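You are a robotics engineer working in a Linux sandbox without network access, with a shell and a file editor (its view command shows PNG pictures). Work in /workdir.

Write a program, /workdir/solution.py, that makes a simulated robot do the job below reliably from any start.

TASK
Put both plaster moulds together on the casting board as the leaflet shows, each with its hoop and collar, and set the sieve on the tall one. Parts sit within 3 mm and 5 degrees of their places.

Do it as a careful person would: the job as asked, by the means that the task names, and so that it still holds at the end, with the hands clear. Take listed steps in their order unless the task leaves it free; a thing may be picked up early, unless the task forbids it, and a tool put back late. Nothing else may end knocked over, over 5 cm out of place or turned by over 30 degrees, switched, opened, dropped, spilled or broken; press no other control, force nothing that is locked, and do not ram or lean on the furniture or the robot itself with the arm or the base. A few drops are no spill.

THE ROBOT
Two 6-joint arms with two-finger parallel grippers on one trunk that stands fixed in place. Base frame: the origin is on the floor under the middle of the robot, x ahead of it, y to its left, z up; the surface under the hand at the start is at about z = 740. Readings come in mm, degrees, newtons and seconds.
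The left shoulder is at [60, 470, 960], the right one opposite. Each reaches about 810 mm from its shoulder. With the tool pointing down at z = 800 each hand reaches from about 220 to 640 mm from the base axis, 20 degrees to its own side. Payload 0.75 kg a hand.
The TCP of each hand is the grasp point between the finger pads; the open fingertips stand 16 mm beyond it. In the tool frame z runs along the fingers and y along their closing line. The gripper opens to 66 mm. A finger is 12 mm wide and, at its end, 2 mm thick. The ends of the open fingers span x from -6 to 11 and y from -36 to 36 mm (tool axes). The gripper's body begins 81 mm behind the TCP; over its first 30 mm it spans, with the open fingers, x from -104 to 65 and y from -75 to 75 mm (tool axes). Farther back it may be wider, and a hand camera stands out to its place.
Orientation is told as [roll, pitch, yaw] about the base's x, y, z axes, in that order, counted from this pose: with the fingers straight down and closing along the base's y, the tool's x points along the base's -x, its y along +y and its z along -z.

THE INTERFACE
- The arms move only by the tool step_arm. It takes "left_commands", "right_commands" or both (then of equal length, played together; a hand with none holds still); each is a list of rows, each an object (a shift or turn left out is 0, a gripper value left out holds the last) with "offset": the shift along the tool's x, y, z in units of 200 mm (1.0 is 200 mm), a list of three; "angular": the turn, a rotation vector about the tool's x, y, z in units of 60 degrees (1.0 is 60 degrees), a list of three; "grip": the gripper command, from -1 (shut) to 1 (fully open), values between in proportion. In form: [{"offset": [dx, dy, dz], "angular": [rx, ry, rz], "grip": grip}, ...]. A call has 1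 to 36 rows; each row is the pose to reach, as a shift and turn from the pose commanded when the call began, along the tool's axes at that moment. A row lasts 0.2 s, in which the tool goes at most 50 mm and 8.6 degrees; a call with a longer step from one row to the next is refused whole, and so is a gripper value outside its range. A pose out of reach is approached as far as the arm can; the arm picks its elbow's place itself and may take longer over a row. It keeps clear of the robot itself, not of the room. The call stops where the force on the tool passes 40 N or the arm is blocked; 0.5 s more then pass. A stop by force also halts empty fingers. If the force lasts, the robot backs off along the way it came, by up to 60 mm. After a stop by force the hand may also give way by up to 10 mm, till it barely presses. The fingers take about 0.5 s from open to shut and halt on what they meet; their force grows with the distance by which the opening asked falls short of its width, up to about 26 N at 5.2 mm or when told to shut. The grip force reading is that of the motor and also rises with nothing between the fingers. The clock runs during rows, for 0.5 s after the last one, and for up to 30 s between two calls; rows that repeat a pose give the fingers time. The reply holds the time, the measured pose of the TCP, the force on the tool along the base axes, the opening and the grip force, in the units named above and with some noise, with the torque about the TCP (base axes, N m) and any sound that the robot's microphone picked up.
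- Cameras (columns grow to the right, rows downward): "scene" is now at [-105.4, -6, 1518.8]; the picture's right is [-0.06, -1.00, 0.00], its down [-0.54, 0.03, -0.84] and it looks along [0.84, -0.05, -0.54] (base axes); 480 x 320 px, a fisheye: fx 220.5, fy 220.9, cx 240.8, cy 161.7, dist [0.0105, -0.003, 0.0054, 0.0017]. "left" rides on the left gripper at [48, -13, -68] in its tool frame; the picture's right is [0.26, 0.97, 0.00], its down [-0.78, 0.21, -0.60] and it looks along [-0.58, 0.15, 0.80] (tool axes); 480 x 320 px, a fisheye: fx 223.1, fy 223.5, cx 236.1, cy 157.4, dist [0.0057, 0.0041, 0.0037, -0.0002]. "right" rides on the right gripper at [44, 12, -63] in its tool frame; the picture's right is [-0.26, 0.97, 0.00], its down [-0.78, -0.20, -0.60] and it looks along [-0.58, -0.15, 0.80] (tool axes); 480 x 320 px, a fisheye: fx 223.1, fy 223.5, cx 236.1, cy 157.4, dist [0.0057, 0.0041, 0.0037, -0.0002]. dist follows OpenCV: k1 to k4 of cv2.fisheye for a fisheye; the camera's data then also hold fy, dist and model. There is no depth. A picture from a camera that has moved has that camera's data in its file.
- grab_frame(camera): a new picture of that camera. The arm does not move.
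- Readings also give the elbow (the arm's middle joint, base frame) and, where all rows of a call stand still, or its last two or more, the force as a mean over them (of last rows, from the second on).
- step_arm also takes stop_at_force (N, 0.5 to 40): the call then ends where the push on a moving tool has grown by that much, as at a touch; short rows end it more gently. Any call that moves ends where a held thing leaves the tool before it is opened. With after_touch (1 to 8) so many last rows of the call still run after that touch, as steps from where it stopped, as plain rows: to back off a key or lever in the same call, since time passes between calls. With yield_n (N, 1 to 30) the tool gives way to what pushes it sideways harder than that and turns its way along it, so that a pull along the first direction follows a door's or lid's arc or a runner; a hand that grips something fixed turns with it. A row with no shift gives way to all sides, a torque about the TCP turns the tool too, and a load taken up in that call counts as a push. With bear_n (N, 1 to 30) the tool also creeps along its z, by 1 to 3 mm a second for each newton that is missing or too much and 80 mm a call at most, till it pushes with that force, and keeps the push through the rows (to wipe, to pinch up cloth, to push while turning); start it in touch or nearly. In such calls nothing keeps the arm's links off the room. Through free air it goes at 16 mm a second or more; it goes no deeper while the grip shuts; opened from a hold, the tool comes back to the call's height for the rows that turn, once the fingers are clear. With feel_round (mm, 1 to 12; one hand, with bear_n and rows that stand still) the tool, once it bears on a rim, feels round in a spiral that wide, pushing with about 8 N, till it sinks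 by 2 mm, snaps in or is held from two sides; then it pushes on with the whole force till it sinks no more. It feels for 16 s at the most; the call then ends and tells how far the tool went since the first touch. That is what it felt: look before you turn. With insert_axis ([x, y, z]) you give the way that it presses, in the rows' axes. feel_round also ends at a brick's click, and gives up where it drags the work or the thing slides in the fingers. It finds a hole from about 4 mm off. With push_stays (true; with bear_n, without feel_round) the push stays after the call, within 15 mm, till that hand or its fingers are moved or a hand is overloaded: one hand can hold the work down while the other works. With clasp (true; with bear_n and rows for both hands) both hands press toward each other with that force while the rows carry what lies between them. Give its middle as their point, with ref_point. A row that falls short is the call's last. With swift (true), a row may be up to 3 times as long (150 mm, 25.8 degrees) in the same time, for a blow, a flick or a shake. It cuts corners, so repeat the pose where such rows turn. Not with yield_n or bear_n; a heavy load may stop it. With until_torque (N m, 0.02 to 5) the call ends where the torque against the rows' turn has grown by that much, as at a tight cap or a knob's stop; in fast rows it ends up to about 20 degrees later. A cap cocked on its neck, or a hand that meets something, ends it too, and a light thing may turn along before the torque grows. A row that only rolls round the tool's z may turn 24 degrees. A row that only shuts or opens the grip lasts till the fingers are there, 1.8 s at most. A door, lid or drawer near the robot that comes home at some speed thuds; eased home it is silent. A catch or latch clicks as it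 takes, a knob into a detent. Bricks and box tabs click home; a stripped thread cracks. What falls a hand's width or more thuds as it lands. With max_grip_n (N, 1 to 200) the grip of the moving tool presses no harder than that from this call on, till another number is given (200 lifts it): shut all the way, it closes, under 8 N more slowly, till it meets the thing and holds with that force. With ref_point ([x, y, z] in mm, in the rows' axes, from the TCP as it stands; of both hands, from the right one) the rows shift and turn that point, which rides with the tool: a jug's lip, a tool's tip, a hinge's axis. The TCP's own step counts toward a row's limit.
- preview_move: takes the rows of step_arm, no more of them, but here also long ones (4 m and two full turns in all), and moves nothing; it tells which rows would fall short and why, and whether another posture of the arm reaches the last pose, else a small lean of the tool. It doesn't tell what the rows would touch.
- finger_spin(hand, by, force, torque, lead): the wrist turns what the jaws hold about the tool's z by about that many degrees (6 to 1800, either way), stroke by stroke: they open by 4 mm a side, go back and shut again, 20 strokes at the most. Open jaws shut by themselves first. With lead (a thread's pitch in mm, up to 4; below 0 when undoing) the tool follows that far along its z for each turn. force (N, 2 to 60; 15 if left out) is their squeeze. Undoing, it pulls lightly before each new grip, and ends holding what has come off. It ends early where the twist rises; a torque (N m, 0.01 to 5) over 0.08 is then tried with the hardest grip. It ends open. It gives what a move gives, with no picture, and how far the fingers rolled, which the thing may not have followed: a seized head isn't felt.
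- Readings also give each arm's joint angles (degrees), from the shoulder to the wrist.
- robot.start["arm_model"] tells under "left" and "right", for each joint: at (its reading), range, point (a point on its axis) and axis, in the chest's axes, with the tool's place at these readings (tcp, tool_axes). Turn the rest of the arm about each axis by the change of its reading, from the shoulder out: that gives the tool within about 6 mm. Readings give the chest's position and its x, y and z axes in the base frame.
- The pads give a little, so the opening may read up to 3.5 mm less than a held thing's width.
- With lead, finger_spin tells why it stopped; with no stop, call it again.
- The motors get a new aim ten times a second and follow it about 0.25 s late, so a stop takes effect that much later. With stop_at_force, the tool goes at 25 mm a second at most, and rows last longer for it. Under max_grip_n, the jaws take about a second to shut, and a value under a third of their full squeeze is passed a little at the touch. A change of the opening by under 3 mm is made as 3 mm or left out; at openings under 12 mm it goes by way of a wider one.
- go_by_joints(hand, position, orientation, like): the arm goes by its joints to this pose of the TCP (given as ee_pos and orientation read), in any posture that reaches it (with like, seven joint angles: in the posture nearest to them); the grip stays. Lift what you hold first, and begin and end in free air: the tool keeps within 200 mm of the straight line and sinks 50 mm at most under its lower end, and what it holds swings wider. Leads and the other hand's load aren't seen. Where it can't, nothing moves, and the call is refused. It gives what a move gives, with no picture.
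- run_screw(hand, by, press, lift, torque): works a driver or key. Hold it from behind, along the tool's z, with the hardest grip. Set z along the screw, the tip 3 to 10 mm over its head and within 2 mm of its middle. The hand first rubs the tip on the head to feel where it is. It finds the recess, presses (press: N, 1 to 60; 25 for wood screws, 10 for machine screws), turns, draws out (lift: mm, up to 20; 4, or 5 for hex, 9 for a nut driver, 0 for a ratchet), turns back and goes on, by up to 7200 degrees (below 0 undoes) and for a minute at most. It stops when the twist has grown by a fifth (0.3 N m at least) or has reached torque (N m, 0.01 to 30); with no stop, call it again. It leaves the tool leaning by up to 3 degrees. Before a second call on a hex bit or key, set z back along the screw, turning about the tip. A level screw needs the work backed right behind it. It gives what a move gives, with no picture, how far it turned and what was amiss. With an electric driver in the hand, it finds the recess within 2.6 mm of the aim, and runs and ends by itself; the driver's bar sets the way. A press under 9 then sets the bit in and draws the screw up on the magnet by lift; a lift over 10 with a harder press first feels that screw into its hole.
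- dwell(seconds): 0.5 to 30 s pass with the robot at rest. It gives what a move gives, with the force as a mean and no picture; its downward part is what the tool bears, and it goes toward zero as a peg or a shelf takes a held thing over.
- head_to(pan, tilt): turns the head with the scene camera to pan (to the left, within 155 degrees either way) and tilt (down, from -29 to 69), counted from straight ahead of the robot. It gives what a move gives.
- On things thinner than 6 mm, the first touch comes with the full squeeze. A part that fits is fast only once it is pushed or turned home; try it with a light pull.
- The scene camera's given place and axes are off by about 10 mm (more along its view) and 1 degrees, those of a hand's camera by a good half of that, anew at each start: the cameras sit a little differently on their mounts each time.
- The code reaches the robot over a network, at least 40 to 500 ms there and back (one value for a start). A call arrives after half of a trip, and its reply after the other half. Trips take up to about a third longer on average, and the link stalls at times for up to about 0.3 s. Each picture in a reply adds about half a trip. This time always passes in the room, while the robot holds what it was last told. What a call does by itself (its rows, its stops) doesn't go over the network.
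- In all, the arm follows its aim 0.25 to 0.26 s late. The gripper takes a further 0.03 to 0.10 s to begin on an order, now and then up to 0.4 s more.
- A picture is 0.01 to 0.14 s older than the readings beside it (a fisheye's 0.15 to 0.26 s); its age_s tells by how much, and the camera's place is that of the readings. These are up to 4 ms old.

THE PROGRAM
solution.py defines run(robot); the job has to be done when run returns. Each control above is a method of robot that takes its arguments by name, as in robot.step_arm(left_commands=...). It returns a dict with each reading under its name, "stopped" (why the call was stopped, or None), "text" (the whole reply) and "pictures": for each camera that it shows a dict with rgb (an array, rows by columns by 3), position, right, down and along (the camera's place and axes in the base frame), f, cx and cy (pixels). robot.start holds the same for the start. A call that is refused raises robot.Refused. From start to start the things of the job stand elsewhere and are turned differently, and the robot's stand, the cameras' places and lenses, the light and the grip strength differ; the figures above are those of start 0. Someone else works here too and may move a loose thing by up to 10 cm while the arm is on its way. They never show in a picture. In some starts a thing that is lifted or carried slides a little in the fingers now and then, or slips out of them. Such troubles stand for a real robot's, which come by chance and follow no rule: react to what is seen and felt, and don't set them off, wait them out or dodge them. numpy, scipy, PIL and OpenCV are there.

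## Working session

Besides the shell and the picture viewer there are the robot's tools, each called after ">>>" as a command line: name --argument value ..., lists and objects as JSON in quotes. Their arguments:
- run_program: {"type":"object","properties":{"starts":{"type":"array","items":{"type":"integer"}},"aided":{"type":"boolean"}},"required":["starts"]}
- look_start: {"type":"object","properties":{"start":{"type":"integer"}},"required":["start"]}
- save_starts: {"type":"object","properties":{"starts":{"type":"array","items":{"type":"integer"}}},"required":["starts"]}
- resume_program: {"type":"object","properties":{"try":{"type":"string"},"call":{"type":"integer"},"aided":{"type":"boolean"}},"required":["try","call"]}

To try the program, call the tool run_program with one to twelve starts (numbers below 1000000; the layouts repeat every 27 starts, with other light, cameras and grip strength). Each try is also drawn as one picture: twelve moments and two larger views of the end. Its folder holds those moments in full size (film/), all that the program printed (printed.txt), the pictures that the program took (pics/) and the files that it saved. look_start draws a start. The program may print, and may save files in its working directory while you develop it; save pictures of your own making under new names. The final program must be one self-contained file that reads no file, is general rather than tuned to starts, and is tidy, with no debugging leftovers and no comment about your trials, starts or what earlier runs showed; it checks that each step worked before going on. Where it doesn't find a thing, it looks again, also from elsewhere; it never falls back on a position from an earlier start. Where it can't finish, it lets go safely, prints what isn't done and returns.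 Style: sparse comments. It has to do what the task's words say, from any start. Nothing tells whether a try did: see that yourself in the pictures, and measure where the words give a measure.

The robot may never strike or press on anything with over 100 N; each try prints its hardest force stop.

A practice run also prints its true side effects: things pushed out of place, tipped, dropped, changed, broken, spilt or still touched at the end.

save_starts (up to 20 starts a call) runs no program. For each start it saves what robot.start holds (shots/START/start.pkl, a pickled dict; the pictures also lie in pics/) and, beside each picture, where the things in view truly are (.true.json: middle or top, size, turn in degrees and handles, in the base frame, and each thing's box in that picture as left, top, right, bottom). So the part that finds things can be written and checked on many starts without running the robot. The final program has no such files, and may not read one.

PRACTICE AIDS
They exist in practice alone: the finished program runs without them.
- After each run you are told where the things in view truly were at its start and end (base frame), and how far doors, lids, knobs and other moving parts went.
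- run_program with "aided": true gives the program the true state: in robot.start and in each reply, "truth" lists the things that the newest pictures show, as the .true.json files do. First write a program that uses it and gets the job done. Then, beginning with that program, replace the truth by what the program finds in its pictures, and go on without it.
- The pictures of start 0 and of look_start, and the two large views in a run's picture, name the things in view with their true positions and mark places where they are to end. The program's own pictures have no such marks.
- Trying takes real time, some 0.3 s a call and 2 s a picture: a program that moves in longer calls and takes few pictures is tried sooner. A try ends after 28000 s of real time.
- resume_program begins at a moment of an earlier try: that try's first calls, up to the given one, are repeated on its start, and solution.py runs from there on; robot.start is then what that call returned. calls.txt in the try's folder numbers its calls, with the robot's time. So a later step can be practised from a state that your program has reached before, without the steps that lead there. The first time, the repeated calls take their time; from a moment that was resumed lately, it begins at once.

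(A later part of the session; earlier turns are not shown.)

>>> run_program --starts '[26,28,34,32,39,19,37,38]' --aided true

```text
start 26: the program ran to its end; ended at 2039 s after 1026 calls; force stops 0; side effects: none; picture: runs/025_start26/film.png
truly, at the start (base frame, mm): vase mould foot middle [596.0, 221.0, 756.0], turned 7.0 degrees; vase mould quarter middle [370.0, 201.0, 790.0], turned -60.0 degrees; vase mould quarter middle [414.0, 471.0, 790.0], turned -163.0 degrees; vase mould quarter middle [423.0, 311.0, 790.0], turned 86.0 degrees; vase mould quarter middle [360.0, -71.0, 790.0], turned 104.0 degrees; red hoop middle [605.0, 456.0, 748.0], turned -66.0 degrees; vase mould collar middle [377.0, 86.0, 755.0], turned -92.0 degrees; yellow slip sieve middle [565.0, -518.0, 757.0], turned 6.0 degrees; egg cup mould foot middle [742.0, -290.0, 756.0], turned -116.0 degrees; egg cup mould half middle [444.0, -279.0, 770.0], turned -14.0 degrees; egg cup mould half middle [347.0, -368.0, 770.0], turned 142.0 degrees; blue hoop middle [683.0, -495.0, 748.0], turned 82.0 degrees; egg cup mould collar middle [550.0, -357.0, 752.0], turned -64.0 degrees
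truly, at the end (base frame, mm): vase mould foot middle [526.0, 19.0, 772.0], turned 0.0 degrees; vase mould quarter middle [526.0, 49.0, 822.0], turned -179.0 degrees; vase mould quarter middle [496.0, 19.0, 822.0], turned -90.0 degrees; vase mould quarter middle [557.0, 21.0, 822.0], turned 90.0 degrees; vase mould quarter middle [527.0, -11.0, 822.0], turned 1.0 degrees; red hoop middle [526.0, 19.0, 838.0], turned -90.0 degrees; vase mould collar middle [527.0, 20.0, 880.0], turned -141.0 degrees; yellow slip sieve middle [528.0, 21.0, 906.0], turned 97.0 degrees; egg cup mould foot middle [526.0, -129.0, 772.0], turned 90.0 degrees; egg cup mould half middle [507.0, -128.0, 802.0], turned -90.0 degrees; blue hoop middle [525.0, -128.0, 810.0], turned -90.0 degrees; egg cup mould collar middle [526.0, -128.0, 837.0], turned -49.0 degrees
s] look157 si*:0.46 vc:0.64 play [0.01 0.02 0.02 0.01 0.01 0.02]
[973 1921s]      moved sieve [ 0.2 -0.1 -0.5  0.3 -0.2  0. ]
[977 1928s] look158 si*:0.58 vc:0.60 play [ 0.01  0.    0.   -0.01  0.01 -0.01]
[977 1928s]      moved sieve [ 0.  -0.1 -0.2  0.2 -0.3 -0. ]
[979 1931s]   settle [ 0.1  0.6  0.7  0.1 -0.3  0.1] -> [ 0.1  0.6  0.7  0.1 -0.3  0.1] 0
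[981 1933s] look159 si*:0.60 bo:0.83 qu:0.59 rh:0.64 vc:0.58 play [ 0.01 -0.01  0.04 -0.01  0.05 -0.01]
[981 1933s]      moved sieve [-0.   0.  -0.   0.1 -0.1 -0. ]
[986 1938s]   settle [ 0.5  0.8  1.8  0.1 -0.5  0.2] -> [-0.1 -0.7  2.4  0.2 -0.  -0.3] 5
[990 1942s] look160 si*:0.60 qu:0.61 rh:0.49 vc:0.18 play [-0.04  0.03  0.04 -0.02  0.03 -0.02]
[990 1942s]      moved sieve [ 0.3 -0.6 -0.1 -0.   0.  -0. ]
[990 1942s]   SEAT True [-2.6 -2.4  1.2  0.1  0.3 -0.2] J [ 50.   57.6  41.7 -19.   44.7  29.3]
[998 1957s] look161 qu:0.58 rh:0.53 ec:0.71 vc:0.58 si:0.84 play [ 0.04  0.04  0.04 -0.02 -0.03 -0.04]
[998 1957s]      moved sieve [ 0.6  0.  -1.3 -0.1 -0.  -0. ]
[998 1957s]   PUT sieve doubt error [ 1.8 -3.  -3.  -0.1 -0.   0. ] est [531.2  21.3 903.9] truth ([528.0, 21.0, 906.0], 97.0, 0)
[1003 1973s] look162 bo:0.88 ef:0.81 ha:0.74 ha:0.62 qu:0.57 bh:0.71 rh:0.70 ec:0.73 vc:0.49 si:0.86 play [-0.01 -0.01  0.05  0.    0.02 -0.04]
[1003 1973s]      moved sieve [-0.7  0.9  1.2  0.1  0.1 -0. ]
[1007 1981s] look163 bo:0.86 qu:0.61 qu:0.63 rh:0.75 ec:0.61 vc:0.59 si:0.88 play [ 0.01 -0.01  0.01  0.02  0.   -0.04]
[1007 1981s] INSPECT [('sieve', 0.6)]
[1012 1997s] look164 bo:0.89 vf:0.74 ef:0.68 ha:0.54 ha:0.48 qu:0.60 qu:0.37 qu:0.64 bh:0.73 rh:0.63 ec:0.64 vc:0.63 si:0.76 play [-0.03 -0.02 -0.   -0.02 -0.02 -0.04]
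[1012 1997s]      moved sieve [ 0.1 -0.4 -0.1 -0.   1.8  0. ]
[1016 2007s] look165 bo:0.77 vf:0.77 ef:0.66 ha:0.52 qu:0.62 qu:0.59 bh:0.67 rh:0.66 ec:0.68 vc:0.68 play [ 0.01  0.03  0.   -0.03 -0.01 -0.  ]
[1016 2007s] INSPECT [('bhoop', 0.34), ('ecollar', 0.29)]
[1021 2023s] look166 bo:0.87 vf:0.72 ef:0.83 ha:0.70 ha:0.59 qu:0.65 qu:0.70 bh:0.74 rh:0.68 ec:0.73 vc:0.69 si:0.82 play [-0.01 -0.    0.04 -0.   -0.01 -0.03]
[1021 2023s]      moved bhoop [ 1.1  0.1 -0.6  0.3 -0.2  0.2]
[1021 2023s]      moved sieve [-0.3  0.2  0.   0.1 -1.  -0. ]
[1025 2031s] look167 bo:0.88 qu:0.65 qu:0.69 qu:0.56 rh:0.75 vc:0.68 si:0.87 play [ 0.03 -0.02  0.01 -0.03  0.01 -0.01]
[1025 2031s] INSPECT [('rhoop', 0.13), ('sieve', 0.44)]
Both moulds are together, with the sieve on the tall one.
[1026 2039s] end real 1870

start 28: the program ran to its end; ended at 1988 s after 1078 calls; force stops 0; side effects: none; picture: runs/025_start28/film.png
truly, at the start (base frame, mm): vase mould foot middle [605.0, 331.0, 756.0], turned -13.0 degrees; vase mould quarter middle [407.0, 127.0, 790.0], turned -32.0 degrees; vase mould quarter middle [468.0, 569.0, 790.0], turned 160.0 degrees; vase mould quarter middle [420.0, 287.0, 790.0], turned 31.0 degrees; vase mould quarter middle [637.0, 96.0, 790.0], turned -126.0 degrees; red hoop middle [625.0, 530.0, 748.0], turned 60.0 degrees; vase mould collar middle [414.0, 431.0, 755.0], turned 66.0 degrees; yellow slip sieve middle [523.0, -384.0, 757.0], turned 118.0 degrees; egg cup mould foot middle [449.0, -216.0, 756.0], turned 45.0 degrees; egg cup mould half middle [428.0, -396.0, 770.0], turned -151.0 degrees; egg cup mould half middle [338.0, -163.0, 770.0], turned -78.0 degrees; blue hoop middle [681.0, -356.0, 748.0], turned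 -78.0 degrees; egg cup mould collar middle [357.0, 40.0, 752.0], turned -154.0 degrees
truly, at the end (base frame, mm): vase mould foot middle [526.0, 119.0, 772.0], turned 0.0 degrees; vase mould quarter middle [526.0, 89.0, 822.0], turned 0.0 degrees; vase mould quarter middle [525.0, 149.0, 822.0], turned -180.0 degrees; vase mould quarter middle [496.0, 118.0, 822.0], turned -90.0 degrees; red hoop middle [525.0, 118.0, 838.0], turned -90.0 degrees; vase mould collar middle [525.0, 118.0, 880.0], turned -25.0 degrees; yellow slip sieve middle [525.0, 118.0, 906.0], turned -98.0 degrees; egg cup mould foot middle [524.0, -30.0, 772.0], turned -90.0 degrees; egg cup mould half middle [505.0, -30.0, 802.0], turned -90.0 degrees; blue hoop middle [523.0, -31.0, 810.0], turned -91.0 degrees; egg cup mould collar middle [524.0, -31.0, 837.0], turned 175.0 degrees
.1  0. ] 0
[1029 1903s]   settle [-0.3  0.2 -1.1  0.2  0.2  0.1] -> [-0.3  0.2 -1.1  0.2  0.2  0.1] 0
[1033 1910s] look164 si*:0.77 bo:0.79 vf:0.86 play [ 0.02  0.   -0.   -0.01  0.01 -0.  ]
[1033 1910s]      moved sieve [ 0.1  0.2 -0.   0.5 -0.1  0. ]
[1033 1910s]   width 56.8 inhand-nominal [ 3.  -0.1  0.4  0.1  0.6 -0.3]
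[1037 1917s] look165 si*:0.69 bo:0.92 vf:0.76 ef:0.80 ha:0.52 qu:0.64 qu:0.62 bh:0.72 rh:0.73 ec:0.76 play [-0.02  0.01  0.02  0.02  0.03 -0.01]
[1037 1917s]      moved sieve [-0.2 -0.  -0.3 -0.2  0.2  0. ]
[1041 1924s] look166 si*:0.65 bo:0.94 ef:0.78 ha:0.57 ha:0.50 qu:0.73 bh:0.80 rh:0.65 ec:0.75 vc:0.64 play [ 0.01  0.    0.01  0.01  0.03 -0.01]
[1041 1924s]      moved sieve [ 0.1  0.   0.1 -0.  -0.1  0. ]
[1046 1929s]   settle [ 0.2 -1.   0.7 -0.3 -0.3 -0. ] -> [-0.1 -0.7  1.  -0.2  0.2 -0.1] 3
[1048 1931s] look167 si*:0.67 bo:0.91 ef:0.80 ha:0.61 ha:0.54 qu:0.72 bh:0.82 rh:0.71 ec:0.75 vc:0.67 play [ 0.01 -0.04  0.03  0.01  0.06 -0.01]
[1048 1931s]      moved sieve [ 0.1  0.   0.  -0.  -0.  -0. ]
[1048 1931s]   settle [ 0.2 -0.7  0.1 -0.2  0.2 -0.1] -> [ 0.2 -0.7  0.1 -0.2  0.2 -0.1] 0
[1053 1936s] look168 si*:0.67 bo:0.90 ef:0.76 ha:0.67 ha:0.56 qu:0.76 qu:0.70 bh:0.81 rh:0.64 ec:0.78 vc:0.69 play [-0.   -0.01  0.02 -0.    0.01 -0.04]
[1053 1936s]      moved sieve [-0.   0.   0.   0.1 -0.2  0. ]
[1053 1936s]   SEAT True [0.  0.5 1.3 0.1 0.3 0.1] J [-38.2  51.   46.4   4.3  67.8  -2.7]
[1061 1950s] look169 bo:0.89 vf:0.74 ha:0.56 ha:0.58 qu:0.64 qu:0.72 bh:0.72 rh:0.63 ec:0.69 vc:0.69 si:0.86 play [ 0.01 -0.03  0.01  0.02  0.02 -0.03]
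[1061 1950s]   PUT sieve ok error [-0.1  0.3 -1.6  0.   0.5 -0. ] est [530.4 118.2 905.3] truth ([525.0, 118.0, 906.0], -98.0, 0)
[1065 1956s] look170 bo:0.66 vf:0.83 ef:0.70 ha:0.63 ha:0.48 qu:0.85 qu:0.79 bh:0.79 rh:0.74 ec:0.76 vc:0.68 si:0.81 play [-0.06  0.   -0.02  0.03 -0.03 -0.06]
[1069 1964s] look171 bo:0.94 ef:0.74 ha:0.56 ha:0.56 bh:0.83 ec:0.75 play [ 0.03 -0.02  0.02  0.01  0.04  0.02]
[1069 1964s] INSPECT [('bhoop', 0.18), ('ecollar', 0.53)]
[1073 1974s] look172 bo:0.94 vf:0.79 ef:0.83 ha:0.59 qu:0.60 qu:0.57 qu:0.68 bh:0.81 rh:0.75 ec:0.76 vc:0.68 si:0.81 play [ 0.01 -0.02  0.   -0.03 -0.   -0.01]
[1077 1982s] look173 bo:0.84 vf:0.80 ef:0.73 ha:0.69 qu:0.58 qu:0.70 bh:0.73 rh:0.76 ec:0.62 vc:0.67 si:0.88 play [ 0.05 -0.04  0.04  0.01 -0.   -0.  ]
[1077 1982s] INSPECT [('rhoop', 0.25), ('sieve', 0.45)]
Both moulds are together, with the sieve on the tall one.
[1078 1988s] end real 1857

start 34: the program ran to its end; ended at 908 s after 444 calls; force stops 0; side effects: none; picture: runs/025_start34/film.png
truly, at the start (base frame, mm): vase mould foot middle [548.0, 275.0, 756.0], turned -105.0 degrees; vase mould quarter middle [287.0, 212.0, 790.0], turned 66.0 degrees; vase mould quarter middle [311.0, 325.0, 790.0], turned -105.0 degrees; vase mould quarter middle [390.0, 481.0, 790.0], turned 29.0 degrees; vase mould quarter middle [589.0, 45.0, 790.0], turned 64.0 degrees; red hoop middle [574.0, 493.0, 748.0], turned 84.0 degrees; vase mould collar middle [393.0, 197.0, 755.0], turned -5.0 degrees; yellow slip sieve middle [301.0, -323.0, 757.0], turned -123.0 degrees; egg cup mould foot middle [516.0, -261.0, 756.0], turned -125.0 degrees; egg cup mould half middle [351.0, -21.0, 770.0], turned 105.0 degrees; egg cup mould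 half middle [316.0, -115.0, 770.0], turned 10.0 degrees; blue hoop middle [498.0, -527.0, 748.0], turned -41.0 degrees; egg cup mould collar middle [320.0, -200.0, 752.0], turned -19.0 degrees
truly, at the end (base frame, mm): vase mould foot middle [474.0, 70.0, 772.0], turned -90.0 degrees; vase mould quarter middle [505.0, 71.0, 822.0], turned 91.0 degrees; vase mould quarter middle [474.0, 40.0, 822.0], turned 0.0 degrees; vase mould quarter middle [444.0, 71.0, 822.0], turned -90.0 degrees; vase mould quarter middle [590.0, 11.0, 763.0], turned 110.0 degrees; red hoop middle [574.0, 493.0, 748.0], turned 84.0 degrees; vase mould collar middle [393.0, 197.0, 755.0], turned -5.0 degrees; yellow slip sieve middle [301.0, -323.0, 757.0], turned -123.0 degrees; egg cup mould foot middle [475.0, -81.0, 772.0], turned -90.0 degrees; egg cup mould half middle [494.0, -81.0, 802.0], turned 90.0 degrees; egg cup mould half middle [457.0, -81.0, 802.0], turned -90.0 degrees; blue hoop middle [498.0, -527.0, 748.0], turned -41.0 degrees; egg cup mould collar middle [320.0, -200.0, 752.0], turned -19.0 degrees
0.9 -0.  -2. ]
[410 839s] look55 qu*:0.54 bo:0.70 vf:0.59 ha:0.66 qu:0.70 qu:0.65 play [ 0.05 -0.01 -0.04  0.01 -0.04  0.01]
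[410 839s]      moved quarter [-0.6  0.8  0.   0.  -0.   1.1]
[410 839s]      moved quarter [-0.1  0.1 -0.2 -0.1  0.   0. ]
[414 846s] look56 qu*:0.61 bo:0.90 vf:0.71 ef:0.82 ha:0.71 ha:0.71 qu:0.46 qu:0.57 play [ 0.06 -0.   -0.02 -0.01 -0.01 -0.03]
[414 846s]      moved quarter [-0.2 -0.1  0.1 -0.   0.1  0.2]
[415 848s]   settle [ 0.7 -0.3  0.7 -0.2 -0.2 -0.2] -> [ 0.7 -0.3  0.7 -0.2 -0.2 -0.2] 0
[417 849s] look57 qu*:0.62 bo:0.93 vf:0.68 ef:0.86 ha:0.67 ha:0.65 qu:0.57 play [ 0.03 -0.01 -0.04  0.01 -0.03 -0.04]
[417 849s]      moved quarter [-0.   0.  -0.   0.   0.  -0.1]
[417 849s]   settle [ 0.1  0.3  0.5 -0.1 -0.1 -0.1] -> [ 0.1  0.3  0.5 -0.1 -0.1 -0.1] 0
[422 855s] look58 qu*:0.62 bo:0.91 vf:0.67 ef:0.88 ha:0.72 ha:0.72 qu:0.42 qu:0.53 play [ 0.03 -0.05 -0.   -0.01  0.03 -0.01]
[422 855s]      moved quarter [-0.   0.2 -0.1  0.3  0.  -0.1]
[422 855s]   SEAT True [-0.9 -0.  -0.1  0.1 -0.  -0.2] J [-46.2  54.9  48.6  -1.9  71.6  47. ]
[430 869s] look59 bo:0.91 vf:0.65 ef:0.81 ha:0.59 ha:0.61 qu:0.71 qu:0.59 qu:0.65 play [ 0.06  0.   -0.02  0.04 -0.01 -0.01]
[430 869s]      moved quarter [-0.8 -0.6  1.   0.2  0.1  0.2]
[430 869s]   PUT quarter doubt error [ 0.2 -1.   2.4  0.8  0.3  0.8] est [444.   73.9 827.3] truth ([444.0, 71.0, 822.0], -90.0, 0)
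[434 878s] look60 bo:0.82 vf:0.81 ef:0.79 ha:0.67 ha:0.71 qu:0.65 qu:0.72 qu:0.64 vc:0.76 play [-0.03 -0.02 -0.01 -0.02 -0.01  0.03]
[434 878s]      moved quarter [ 0.   0.2 -2.1 -0.5 -0.1 -0.2]
[438 888s] look61 bo:0.87 vf:0.67 ef:0.90 ha:0.70 ha:0.61 qu:0.70 qu:0.77 qu:0.68 play [ 0.    0.04  0.   -0.01 -0.01 -0.03]
[442 896s] look62 bo:0.87 vf:0.55 ef:0.85 ha:0.73 ha:0.63 qu:0.58 qu:0.48 qu:0.64 vc:0.66 play [ 0.05 -0.   -0.04  0.    0.02  0.05]
[442 896s] INSPECT [('quarter', 0.0)]
found no way to bring the vase quarter
found no way to bring the vase quarter
found no way to bring the vase quarter
found no way to bring the vase quarter
found no way to bring the vase quarter
found no way to bring the vase quarter
found no way to bring the vase quarter
found no way to bring the vase quarter
found no way to bring the vase quarter
found no way to bring the vase quarter
found no way to bring the vase quarter
found no way to bring the vase quarter
found no way to bring the vase quarter
Not done: vase quarter, blue hoop, red hoop, egg cup collar, vase collar, sieve
[444 908s] end real 1000

start 32: the program ran to its end; ended at 1644 s after 718 calls; force stops 0; side effects: none; picture: runs/025_start32/film.png
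truly, at the start (base frame, mm): vase mould foot middle [648.0, 292.0, 756.0], turned -68.0 degrees; vase mould quarter middle [494.0, 475.0, 790.0], turned -107.0 degrees; vase mould quarter middle [484.0, 227.0, 790.0], turned 89.0 degrees; vase mould quarter middle [430.0, 94.0, 790.0], turned -62.0 degrees; vase mould quarter middle [399.0, 231.0, 790.0], turned -58.0 degrees; red hoop middle [622.0, 511.0, 748.0], turned -129.0 degrees; vase mould collar middle [442.0, 341.0, 755.0], turned -24.0 degrees; yellow slip sieve middle [438.0, -428.0, 757.0], turned 145.0 degrees; egg cup mould foot middle [666.0, -240.0, 756.0], turned -161.0 degrees; egg cup mould half middle [427.0, -42.0, 770.0], turned -95.0 degrees; egg cup mould half middle [459.0, -328.0, 770.0], turned 143.0 degrees; blue hoop middle [675.0, -409.0, 748.0], turned -60.0 degrees; egg cup mould collar middle [462.0, -226.0, 752.0], turned 138.0 degrees
truly, at the end (base frame, mm): vase mould foot middle [575.0, 70.0, 772.0], turned -90.0 degrees; vase mould quarter middle [546.0, 70.0, 822.0], turned -90.0 degrees; vase mould quarter middle [576.0, 40.0, 822.0], turned 0.0 degrees; vase mould quarter middle [576.0, 100.0, 822.0], turned 180.0 degrees; red hoop middle [577.0, 69.0, 838.0], turned 89.0 degrees; vase mould collar middle [577.0, 70.0, 880.0], turned -113.0 degrees; yellow slip sieve middle [578.0, 70.0, 906.0], turned 40.0 degrees; egg cup mould foot middle [576.0, -80.0, 772.0], turned -90.0 degrees; egg cup mould half middle [558.0, -80.0, 802.0], turned -90.0 degrees; egg cup mould half middle [595.0, -80.0, 802.0], turned 89.0 degrees; blue hoop middle [576.0, -79.0, 810.0], turned -90.0 degrees; egg cup mould collar middle [577.0, -80.0, 837.0], turned -146.0 degrees
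3 -0.5 -0.2 -0.1 -0.1] -> [-0.1  0.1 -0.7 -0.  -0.  -0.1] 1
[674 1532s] look120 si*:0.79 bo:0.82 vf:0.85 ef:0.78 ha:0.87 qu:0.63 qu:0.50 bh:0.91 rh:0.89 ec:0.67 play [ 0.    0.   -0.03 -0.   -0.04 -0.01]
[674 1532s]      moved sieve [-0.2  0.6  0.5 -0.2 -0.1  0. ]
[674 1532s]   width 56.0 inhand-nominal [ 0.6  0.3  0.2 -0.2  0.2 -0.1]
[678 1543s] look121 si*:0.73 bo:0.94 ha:0.71 ha:0.78 bh:0.83 ec:0.80 vc:0.83 play [-0.01 -0.03  0.03 -0.    0.04  0.01]
[678 1543s]      moved sieve [ 0.  -0.  -0.1  0.   0.1 -0. ]
[682 1552s] look122 si*:0.77 bo:0.91 ef:0.82 ha:0.73 ha:0.83 bh:0.86 rh:0.69 ec:0.80 vc:0.73 play [-0.02 -0.05  0.02  0.02  0.05  0.02]
[682 1552s]      moved sieve [-0. -0. -0. -0.  0.  0.]
[684 1556s]   settle [-0.5  0.2 -0.9  0.   0.2  0.2] -> [-0.5  0.2 -0.9  0.   0.2  0.2] 0
[686 1558s] look123 si*:0.78 bo:0.92 ef:0.84 ha:0.77 ha:0.81 bh:0.87 rh:0.65 ec:0.81 vc:0.78 play [-0.02 -0.04  0.02  0.02  0.04  0.01]
[686 1558s]      moved sieve [ 0. -0. -0. -0. -0.  0.]
[686 1558s]   settle [-0.4 -0.1 -1.2  0.1  0.2  0.2] -> [-0.4 -0.1 -1.2  0.1  0.2  0.2] 0
[691 1566s] look124 si*:0.74 bo:0.89 ef:0.87 ha:0.82 ha:0.83 qu:0.90 bh:0.86 rh:0.63 ec:0.80 vc:0.36 play [-0.01  0.02  0.03 -0.01 -0.04 -0.03]
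[691 1566s]      moved sieve [ 0.   0.   0.  -0.2  0.1 -0. ]
[691 1566s]   SEAT True [-2.3  0.3  0.6  0.2  0.5  0.2] J [-39.3  56.5  40.3   6.6  53.5 -11.7]
[699 1584s] look125 bo:0.91 ef:0.86 ha:0.75 qu:0.62 bh:0.79 rh:0.76 ec:0.75 vc:0.63 si:0.92 play [-0.03 -0.01  0.03  0.03  0.01 -0.02]
[699 1584s]   PUT sieve doubt error [-0.6  1.9 -1.4  0.3 -0.  -0. ] est [577.4  67.2 905.5] truth ([578.0, 70.0, 906.0], 40.0, 0)
[703 1591s] look126 bo:0.91 ef:0.86 ha:0.75 qu:0.71 qu:0.81 qu:0.75 bh:0.82 rh:0.75 ec:0.78 vc:0.66 si:0.92 play [-0.   -0.01  0.03  0.03 -0.   -0.01]
[703 1591s] INSPECT [('sieve', 0.72)]
[708 1608s] look127 bo:0.88 vf:0.83 ef:0.84 ha:0.57 ha:0.66 qu:0.62 qu:0.74 bh:0.81 rh:0.78 ec:0.78 vc:0.73 si:0.90 play [-0.03 -0.02  0.02  0.04  0.02 -0.01]
[712 1619s] look128 bo:0.88 vf:0.86 ef:0.78 ha:0.70 qu:0.59 qu:0.48 bh:0.84 rh:0.89 ec:0.77 vc:0.68 play [-0.03 -0.04 -0.01 -0.01 -0.03 -0.03]
[712 1619s] INSPECT [('bhoop', 0.47), ('ecollar', 0.35)]
[717 1636s] look129 bo:0.86 vf:0.84 ef:0.86 ha:0.74 ha:0.79 qu:0.73 qu:0.70 qu:0.56 bh:0.82 rh:0.76 ec:0.79 vc:0.70 si:0.90 play [-0.    0.02  0.   -0.04 -0.01 -0.02]
[717 1636s] INSPECT [('rhoop', 0.41), ('sieve', 0.63)]
Both moulds are together, with the sieve on the tall one.
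[718 1644s] end real 1521

start 39: the program ran to its end; ended at 990 s after 478 calls; force stops 0; side effects: mould cup hoop is still touched; picture: runs/025_start39/film.png
truly, at the start (base frame, mm): vase mould foot middle [542.0, 344.0, 756.0], turned -74.0 degrees; vase mould quarter middle [364.0, 392.0, 790.0], turned -78.0 degrees; vase mould quarter middle [393.0, 550.0, 790.0], turned -65.0 degrees; vase mould quarter middle [332.0, 272.0, 790.0], turned -84.0 degrees; vase mould quarter middle [285.0, 511.0, 790.0], turned 110.0 degrees; red hoop middle [657.0, 587.0, 748.0], turned -128.0 degrees; vase mould collar middle [341.0, 163.0, 755.0], turned 75.0 degrees; yellow slip sieve middle [494.0, -363.0, 757.0], turned -15.0 degrees; egg cup mould foot middle [444.0, -178.0, 756.0], turned -88.0 degrees; egg cup mould half middle [314.0, -17.0, 770.0], turned -4.0 degrees; egg cup mould half middle [325.0, -100.0, 770.0], turned 20.0 degrees; blue hoop middle [571.0, -232.0, 748.0], turned -177.0 degrees; egg cup mould collar middle [605.0, 162.0, 752.0], turned -3.0 degrees
truly, at the end (base frame, mm): vase mould foot middle [474.0, 171.0, 772.0], turned -90.0 degrees; vase mould quarter middle [444.0, 171.0, 822.0], turned -90.0 degrees; vase mould quarter middle [475.0, 141.0, 822.0], turned 0.0 degrees; vase mould quarter middle [505.0, 171.0, 822.0], turned 90.0 degrees; vase mould quarter middle [473.0, 201.0, 822.0], turned -180.0 degrees; red hoop middle [657.0, 587.0, 748.0], turned -128.0 degrees; vase mould collar middle [341.0, 163.0, 755.0], turned 75.0 degrees; yellow slip sieve middle [494.0, -363.0, 757.0], turned -15.0 degrees; egg cup mould foot middle [476.0, 21.0, 772.0], turned -90.0 degrees; egg cup mould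 half middle [494.0, 21.0, 802.0], turned 90.0 degrees; egg cup mould half middle [458.0, 21.0, 802.0], turned -90.0 degrees; blue hoop middle [477.0, 22.0, 850.0], turned -90.0 degrees; egg cup mould collar middle [281.0, 80.0, 752.0], turned -154.0 degrees; leaflet middle [760.0, 69.0, 873.0], turned -93.0 degrees
-0.1 -0.1 -0.1] 0
[447 932s] look75 bh*:0.91 bo:0.78 play [-0.04 -0.05 -0.01 -0.01  0.02 -0.  ]
[447 932s]      moved bhoop [-0.8 -0.4  0.1  0.6  0.3 -0.3]
[447 932s]   width 11.1 inhand-nominal [-2.3  0.2  0.6  0.3 -0.3  0.4]
[452 950s] look76 bh*:0.88 bo:0.93 ef:0.85 ha:0.78 ha:0.72 ec:0.84 play [ 0.05 -0.    0.02 -0.05 -0.01  0.01]
[452 950s]      moved bhoop [-0.   0.  -0.1 -0.   0.1  0. ]
[456 958s] look77 bh*:0.88 bo:0.94 ef:0.77 ha:0.76 ha:0.80 ec:0.83 play [ 0.03 -0.01  0.   -0.02  0.   -0.01]
[456 958s]      moved bhoop [ 0.   0.  -0.1  0.1  0.   0. ]
[458 962s]   settle [-0.6 -0.5 -0.8  0.   0.2 -0.2] -> [-0.6 -0.5 -0.8  0.   0.2 -0.2] 0
[460 963s] look78 bh*:0.88 bo:0.96 ef:0.78 ha:0.75 ha:0.80 ec:0.84 play [ 0.05 -0.01  0.01 -0.04 -0.01  0.  ]
[460 963s]      moved bhoop [ 0.   0.  -0.   0.1  0.1  0. ]
[460 963s]   settle [ 0.  -0.7 -0.4  0.1  0.1 -0.4] -> [ 0.  -0.7 -0.4  0.1  0.1 -0.4] 0
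[464 968s] look79 bh*:0.83 bo:0.97 ef:0.74 ha:0.64 ha:0.66 ec:0.84 play [ 0.02 -0.03  0.05 -0.03 -0.01  0.02]
[464 968s]      moved bhoop [-0.   0.3  0.1  0.2 -0.   0.2]
[468 974s] look80 bh*:0.94 bo:0.95 ef:0.71 ha:0.69 ha:0.72 ec:0.80 play [-0.02 -0.07  0.09 -0.04  0.    0.02]
[468 974s]      moved bhoop [ -3.4   0.4  15.8   0.1 -17.5   0.4]
[468 974s]   SEAT False [  0.2   1.4 -17.1 -17.8   0.3  -1.8] J [ 40.9  61.7  46.5  19.6  58.4 120.1]
[471 980s] look81 bh*:0.86 bo:0.92 ef:0.73 ha:0.76 ha:0.72 ec:0.86 play [-0.01  0.    0.03  0.04  0.04  0.02]
[471 980s]      moved bhoop [ 0.1 -0.1  0.1  0.3  0.1 -0.1]
[476 988s]   settle [-0.8  1.   0.5 -0.2  0.1  0.1] -> [-0.6  0.6 -0.   0.2  0.1  0.2] 3
solution.py:328: RuntimeWarning: invalid value encountered in cast
  cv2.fillConvexPoly(clear, cv2.convexHull(np.vstack(pair).astype(np.int32)), 0)
solution.py:319: RuntimeWarning: invalid value encountered in cast
  return np.clip(uv[..., 1] + .5, 0, self.size[1] - 1).astype(int), np.clip(uv[..., 0] + .5, 0, self.size[0] - 1).astype(int)
[478 989s] ion.py", line 377, in __init__
    self.points, uv, self.normals, spacing, self.index = view.outline(shape, T, others, masked)
                                                         ~~~~~~~~~~~~^^^^^^^^^^^^^^^^^^^^^^^^^^
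  File "solution.py", line 348, in outline
    index = index[self.clear[self.pixels(self.project(apply(T, P[index])))]]
                  ~~~~~~~~~~^^^^^^^^^^^^^^^^^^^^^^^^^^^^^^^^^^^^^^^^^^^^^^^
IndexError: index -9223372036854775808 is out of bounds for axis 0 with size 320

[478 989s] end real 1019

start 19: the program ran to its end; ended at 1847 s after 777 calls; force stops 0; side effects: none; picture: runs/025_start19/film.png
truly, at the start (base frame, mm): vase mould foot middle [575.0, 240.0, 756.0], turned -82.0 degrees; vase mould quarter middle [350.0, 411.0, 790.0], turned 99.0 degrees; vase mould quarter middle [313.0, 305.0, 790.0], turned 119.0 degrees; vase mould quarter middle [295.0, 87.0, 790.0], turned 120.0 degrees; vase mould quarter middle [306.0, -109.0, 790.0], turned 47.0 degrees; red hoop middle [604.0, 423.0, 748.0], turned -65.0 degrees; vase mould collar middle [403.0, 201.0, 755.0], turned 93.0 degrees; yellow slip sieve middle [686.0, -467.0, 757.0], turned 40.0 degrees; egg cup mould foot middle [597.0, -300.0, 756.0], turned -80.0 degrees; egg cup mould half middle [317.0, -13.0, 770.0], turned -59.0 degrees; egg cup mould half middle [311.0, -299.0, 770.0], turned -85.0 degrees; blue hoop middle [425.0, -421.0, 748.0], turned -133.0 degrees; egg cup mould collar middle [326.0, -198.0, 752.0], turned 95.0 degrees
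truly, at the end (base frame, mm): vase mould foot middle [475.0, 20.0, 772.0], turned -90.0 degrees; vase mould quarter middle [475.0, -11.0, 822.0], turned 0.0 degrees; vase mould quarter middle [476.0, 50.0, 822.0], turned 180.0 degrees; vase mould quarter middle [445.0, 19.0, 822.0], turned -90.0 degrees; vase mould quarter middle [506.0, 19.0, 822.0], turned 89.0 degrees; red hoop middle [604.0, 423.0, 748.0], turned -65.0 degrees; vase mould collar middle [403.0, 201.0, 755.0], turned 93.0 degrees; yellow slip sieve middle [686.0, -467.0, 757.0], turned 40.0 degrees; egg cup mould foot middle [476.0, -130.0, 772.0], turned -90.0 degrees; egg cup mould half middle [494.0, -130.0, 802.0], turned 90.0 degrees; egg cup mould half middle [270.0, -279.0, 757.0], turned -41.0 degrees; blue hoop middle [425.0, -421.0, 748.0], turned -133.0 degrees; egg cup mould collar middle [326.0, -198.0, 752.0], turned 95.0 degrees
ay [ 0.03 -0.01 -0.    0.02 -0.01  0.02]
[457 1033s]   settle [ 0.6 -1.4  0.8 -0.4 -0.2 -0.1] -> [ 0.5 -1.3  1.1 -0.4 -0.2 -0. ] 1
[458 1036s]   settle [-0.2  0.4 -0.6 -0.1 -0.1  0. ] -> [-0.2  0.4 -0.6 -0.1 -0.1  0. ] 0
[462 1042s] look54 qu*:0.55 rh:0.64 play [ 0.03 -0.    0.01  0.04 -0.01  0.01]
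[462 1042s]      moved quarter [ 0.6  0.6  2.  -0.1  0.6 -3.8]
[462 1042s]   width 26.5 inhand-nominal [ 0.3  0.9 -2.6  1.7 -0.3  3.5]
[466 1053s] look55 qu*:0.42 bo:0.70 vf:0.56 ha:0.76 qu:0.71 qu:0.75 qu:0.75 vc:0.72 play [-0.04 -0.01  0.05  0.01  0.02 -0.  ]
[466 1053s]      moved quarter [-0.  -0.1 -1.   0.   0.2 -0. ]
[471 1063s] look56 qu*:0.49 bo:0.92 ha:0.72 qu:0.72 qu:0.22 qu:0.79 vc:0.75 play [-0.02  0.01  0.03 -0.02 -0.02 -0.01]
[471 1063s]      moved quarter [ 0.1 -0.  -0.5  0.3  0.2  0.5]
[476 1069s]   settle [-0.9  1.5 -0.8  0.3  0.3 -0. ] -> [ 0.3 -0.  -0.5 -0.2 -0.1 -0.2] 3
[478 1070s] look57 qu*:0.54 bo:0.81 ef:0.69 ha:0.72 qu:0.68 qu:0.74 vc:0.70 play [-0.01 -0.    0.04 -0.01 -0.   -0.  ]
[478 1070s]      moved quarter [ 0.1 -0.1 -0.3  0.1  0.1  0.4]
[478 1070s]   settle [ 0.   0.2 -0.3 -0.1 -0.1 -0.6] -> [ 0.   0.2 -0.3 -0.1 -0.1 -0.6] 0
[483 1076s] look58 qu*:0.51 bo:0.78 qu:0.65 qu:0.36 qu:0.73 vc:0.74 play [-0.03 -0.    0.04  0.   -0.   -0.01]
[483 1076s]      moved quarter [ 0.1  0.5  0.2  0.7 -0.  -0.1]
[483 1076s]   SEAT True [-0.2 -0.2  0.2 -0.5 -0.4 -0.1] J [-47.4  59.7  40.    9.   72.  -44. ]
[491 1090s] look59 bo:0.88 vf:0.55 ef:0.72 ha:0.70 qu:0.69 qu:0.59 qu:0.67 qu:0.74 vc:0.72 play [-0.02 -0.02  0.02 -0.02  0.02 -0.01]
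[491 1090s]   PUT quarter ok error [-0. -0.  0.  0.  0.  0.] est [475.2  51.  824.9] truth ([476.0, 50.0, 822.0], 180.0, 0)
found no way to bring the egg cup half
[549 1234s] SEARCH [('sieve', False)]
found no way to bring the egg cup half
[606 1387s] SEARCH [('sieve', False)]
found no way to bring the egg cup half
[663 1540s] SEARCH [('sieve', False)]
found no way to bring the egg cup half
[720 1694s] SEARCH [('sieve', False)]
found no way to bring the egg cup half
[777 1846s] SEARCH [('sieve', False)]
found no way to bring the egg cup half
found no way to bring the egg cup half
found no way to bring the egg cup half
found no way to bring the egg cup half
found no way to bring the egg cup half
found no way to bring the egg cup half
found no way to bring the egg cup half
found no way to bring the egg cup half
Not done: egg cup half, blue hoop, red hoop, egg cup collar, vase collar, sieve
[777 1846s] end real 1596

start 37: the program ran to its end; ended at 1038 s after 499 calls; force stops 0; side effects: none; picture: runs/025_start37/film.png
truly, at the start (base frame, mm): vase mould foot middle [582.0, 241.0, 756.0], turned 2.0 degrees; vase mould quarter middle [424.0, 393.0, 790.0], turned -41.0 degrees; vase mould quarter middle [400.0, 232.0, 790.0], turned -87.0 degrees; vase mould quarter middle [370.0, 80.0, 790.0], turned -126.0 degrees; vase mould quarter middle [319.0, -111.0, 790.0], turned 67.0 degrees; red hoop middle [491.0, 531.0, 748.0], turned -6.0 degrees; vase mould collar middle [305.0, 486.0, 755.0], turned -93.0 degrees; yellow slip sieve middle [491.0, -388.0, 757.0], turned -2.0 degrees; egg cup mould foot middle [341.0, -253.0, 756.0], turned 62.0 degrees; egg cup mould half middle [491.0, -273.0, 770.0], turned -137.0 degrees;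 egg cup mould half middle [295.0, -407.0, 770.0], turned -36.0 degrees; blue hoop middle [508.0, -496.0, 748.0], turned 15.0 degrees; egg cup mould collar middle [602.0, -101.0, 752.0], turned -116.0 degrees
truly, at the end (base frame, mm): vase mould foot middle [474.0, 70.0, 772.0], turned 0.0 degrees; vase mould quarter middle [424.0, 393.0, 790.0], turned -41.0 degrees; vase mould quarter middle [444.0, 72.0, 822.0], turned -90.0 degrees; vase mould quarter middle [474.0, 39.0, 822.0], turned 0.0 degrees; vase mould quarter middle [505.0, 70.0, 822.0], turned 90.0 degrees; red hoop middle [491.0, 531.0, 748.0], turned -6.0 degrees; vase mould collar middle [305.0, 486.0, 755.0], turned -93.0 degrees; yellow slip sieve middle [491.0, -388.0, 757.0], turned -2.0 degrees; egg cup mould foot middle [475.0, -80.0, 772.0], turned 90.0 degrees; egg cup mould half middle [494.0, -80.0, 802.0], turned 91.0 degrees; egg cup mould half middle [456.0, -81.0, 802.0], turned -89.0 degrees; blue hoop middle [508.0, -496.0, 748.0], turned 15.0 degrees; egg cup mould collar middle [602.0, -101.0, 752.0], turned -116.0 degrees
10 w 27.0 cost 0.6 to [473.6  72.9 772. ] real 995
[461 947s] look57 vf:0.76 qu:0.79 qu:0.75 qu:0.74 play [ 0.01 -0.02 -0.   -0.01 -0.   -0.03]
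[466 955s] look58 bo:0.85 vf:0.82 qu:0.75 qu:0.82 qu:0.80 play [ 0.02  0.   -0.02  0.01  0.01 -0.04]
[466 955s]   settle [-1.1 -0.7 -0.7  0.3  0.4  0.2] -> [-1.1 -0.7 -0.7  0.3  0.4  0.2] 0
[467 958s]   settle [ 1.1  0.  -1.   0.1 -0.3 -0.4] -> [ 1.1  0.  -1.   0.1 -0.3 -0.4] 0
[471 964s] look59 qu*:0.68 bo:0.78 vf:0.78 qu:0.75 play [ 0.02  0.02  0.    0.02 -0.01 -0.01]
[471 964s]      moved quarter [ 0.6 -0.1 -0.  -0.4  1.3  2. ]
[471 964s]   width 26.0 inhand-nominal [ 0.1 -1.6 -0.4 -1.6  0.3 -0.8]
[474 970s] look60 qu*:0.65 bo:0.83 vf:0.72 ha:0.82 qu:0.76 qu:0.73 play [ 0.01  0.03 -0.01 -0.   -0.02 -0.01]
[474 970s]      moved quarter [-0.1  0.1 -0.   0.1  0.1  0.2]
[478 977s] look61 qu*:0.66 bo:0.91 vf:0.74 ha:0.78 ha:0.82 qu:0.55 qu:0.77 play [ 0.01 -0.01 -0.01 -0.01  0.   -0.05]
[478 977s]      moved quarter [-0.1 -0.1  0.1  0.   0.1  0.1]
[483 982s]   settle [ 0.6 -0.7  0.6 -0.2  0.1 -0.1] -> [-0.3 -0.1  0.8 -0.1 -0.1  0. ] 4
[485 983s] look62 qu*:0.66 bo:0.92 vf:0.76 ha:0.84 ha:0.86 qu:0.54 qu:0.71 play [-0.01  0.    0.01 -0.01 -0.   -0.05]
[485 983s]      moved quarter [ 0.  -0.4 -0.1 -0.4 -0.1  0.2]
[485 983s]   settle [-0.1 -0.8  1.2 -0.5 -0.3 -0.2] -> [-0.1 -0.8  1.2 -0.5 -0.3 -0.2] 0
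[490 989s] look63 qu*:0.69 bo:0.90 vf:0.74 ef:0.88 ha:0.79 ha:0.81 qu:0.69 qu:0.72 play [ 0.01 -0.01  0.03 -0.   -0.   -0.04]
[490 989s]      moved quarter [-0.   0.2 -0.1  0.2 -0.   0. ]
[490 989s]   SEAT True [ 0.3 -0.4  0.3 -0.1 -0.2 -0.4] J [-43.   53.   51.9  -9.4  69.5  56.9]
[498 1002s] look64 bo:0.91 vf:0.68 ef:0.83 ha:0.71 ha:0.76 qu:0.73 qu:0.79 qu:0.70 play [-0.01 -0.03 -0.01  0.02  0.03 -0.  ]
[498 1002s]   PUT quarter ok error [0. 0. 0. 0. 0. 0.] est [443.1  73.1 824.9] truth ([444.0, 72.0, 822.0], -90.0, 0)
found no way to bring the vase quarter
found no way to bring the vase quarter
found no way to bring the vase quarter
found no way to bring the vase quarter
found no way to bring the vase quarter
found no way to bring the vase quarter
found no way to bring the vase quarter
found no way to bring the vase quarter
found no way to bring the vase quarter
found no way to bring the vase quarter
found no way to bring the vase quarter
found no way to bring the vase quarter
found no way to bring the vase quarter
Not done: vase quarter, blue hoop, red hoop, egg cup collar, vase collar, sieve
[499 1038s] end real 1389

start 38: the program ran to its end; ended at 929 s after 490 calls; force stops 0; side effects: none; picture: runs/025_start38/film.png
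truly, at the start (base frame, mm): vase mould foot middle [598.0, 266.0, 756.0], turned -39.0 degrees; vase mould quarter middle [453.0, 447.0, 790.0], turned -109.0 degrees; vase mould quarter middle [362.0, 444.0, 790.0], turned 136.0 degrees; vase mould quarter middle [426.0, 122.0, 790.0], turned -106.0 degrees; vase mould quarter middle [320.0, 164.0, 790.0], turned 105.0 degrees; red hoop middle [718.0, 493.0, 748.0], turned -122.0 degrees; vase mould collar middle [419.0, 259.0, 755.0], turned 73.0 degrees; yellow slip sieve middle [459.0, -424.0, 757.0], turned 180.0 degrees; egg cup mould foot middle [533.0, -263.0, 756.0], turned -45.0 degrees; egg cup mould half middle [371.0, 11.0, 770.0], turned -12.0 degrees; egg cup mould half middle [647.0, -127.0, 770.0], turned 39.0 degrees; blue hoop middle [703.0, -420.0, 748.0], turned 35.0 degrees; egg cup mould collar middle [345.0, -328.0, 752.0], turned -114.0 degrees
truly, at the end (base frame, mm): vase mould foot middle [526.0, 70.0, 772.0], turned -90.0 degrees; vase mould quarter middle [557.0, 69.0, 822.0], turned 90.0 degrees; vase mould quarter middle [526.0, 40.0, 822.0], turned 0.0 degrees; vase mould quarter middle [495.0, 69.0, 822.0], turned -89.0 degrees; vase mould quarter middle [525.0, 100.0, 822.0], turned 179.0 degrees; red hoop middle [718.0, 493.0, 748.0], turned -122.0 degrees; vase mould collar middle [419.0, 259.0, 755.0], turned 73.0 degrees; yellow slip sieve middle [459.0, -424.0, 757.0], turned 180.0 degrees; egg cup mould foot middle [524.0, -81.0, 772.0], turned -90.0 degrees; egg cup mould half middle [542.0, -81.0, 802.0], turned 90.0 degrees; egg cup mould half middle [506.0, -81.0, 802.0], turned -90.0 degrees; blue hoop middle [525.0, -81.0, 810.0], turned 90.0 degrees; egg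 cup mould collar middle [345.0, -328.0, 752.0], turned -114.0 degrees
9.0, 0)
[446 822s] PICK bhoop right at [ 702.2 -423.7  747.5] lean 15 w 11.4 cost 2.5 to [524.2 -83.4 802. ] real 927
[451 839s] look73 bh:0.79 play [ 0.02 -0.02 -0.03  0.02 -0.03  0.02]
[456 848s] look74 bh:0.77 play [ 0.03  0.01 -0.05  0.   -0.05  0.  ]
[456 848s]   settle [-0.8 -0.7 -0.   0.1  0.  -0.1] -> [-0.8 -0.7 -0.   0.1  0.  -0.1] 0
[457 850s]   settle [ 0.3 -0.1 -1.1  0.1  0.1  0. ] -> [ 0.3 -0.1 -1.1  0.1  0.1  0. ] 0
[461 856s] look75 bh*:0.89 play [0. 0. 0. 0. 0. 0.]
[461 856s]      moved bhoop [1.7 0.7 0.3 0.4 0.5 0.6]
[461 856s]   width 10.8 inhand-nominal [-0.8 -0.   0.3  0.7 -1.  -0.6]
[465 870s] look76 bh*:0.84 bo:0.98 ef:0.79 ha:0.75 ha:0.70 play [ 0.02 -0.04 -0.01  0.01  0.01  0.01]
[465 870s]      moved bhoop [-0.2  0.1 -2.3  0.3  1.9 -0.1]
[469 878s] look77 bh*:0.87 bo:0.97 ef:0.71 ha:0.68 ha:0.78 play [ 0.03 -0.01 -0.01  0.03 -0.    0.02]
[469 878s]      moved bhoop [ 0.1  0.  -0.2  0.2  0.3 -0. ]
[471 881s]   settle [ 0.3  0.2 -0.2  0.2  0.  -0.3] -> [ 0.3  0.2 -0.2  0.2  0.  -0.3] 0
[473 883s] look78 bh*:0.89 bo:0.97 ef:0.70 ha:0.69 ha:0.83 play [ 0.02 -0.   -0.    0.02 -0.01  0.03]
[473 883s]      moved bhoop [ 0.  -0.  -0.   0.1  0.1 -0.1]
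[473 883s]   settle [ 0.4  0.3 -0.4  0.3 -0.1 -0.3] -> [ 0.4  0.3 -0.4  0.3 -0.1 -0.3] 0
[477 887s] look79 bh*:0.85 bo:0.98 ef:0.73 ha:0.59 ha:0.83 play [ 0.01 -0.05  0.02 -0.01  0.02  0.02]
[477 887s]      moved bhoop [-0.  -0.  -0.1  0.1  0.3  0. ]
[481 892s] look80 bh*:0.83 bo:0.94 ef:0.64 ha:0.58 ha:0.72 play [ 0.02 -0.03  0.01 -0.    0.01  0.02]
[481 892s]      moved bhoop [ 0.   0.1  0.3 -0.  -0.2  0.1]
[481 892s]   SEAT True [-0.5 -0.7 -1.1 -0.1  0.2 -0.2] J [ 30.9  56.6  56.2  17.8  56.7 109.2]
[489 905s] look81 bo:0.95 ef:0.74 ha:0.61 ha:0.62 bh:0.81 ec:0.64 play [ 0.02 -0.04  0.01 -0.02  0.02 -0.03]
[489 905s]   PUT bhoop ok error [-0.3 -0.7  2.   1.4 -0.3 -1.2] est [525.1 -83.7 811.6] truth ([525.0, -81.0, 810.0], 90.0, 0)
found no way to bring the red hoop
found no way to bring the red hoop
found no way to bring the red hoop
found no way to bring the red hoop
found no way to bring the red hoop
found no way to bring the red hoop
found no way to bring the red hoop
found no way to bring the red hoop
found no way to bring the red hoop
found no way to bring the red hoop
found no way to bring the red hoop
found no way to bring the red hoop
found no way to bring the red hoop
found no way to bring the red hoop
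Not done: red hoop, egg cup collar, vase collar, sieve
[490 929s] end real 1030
```

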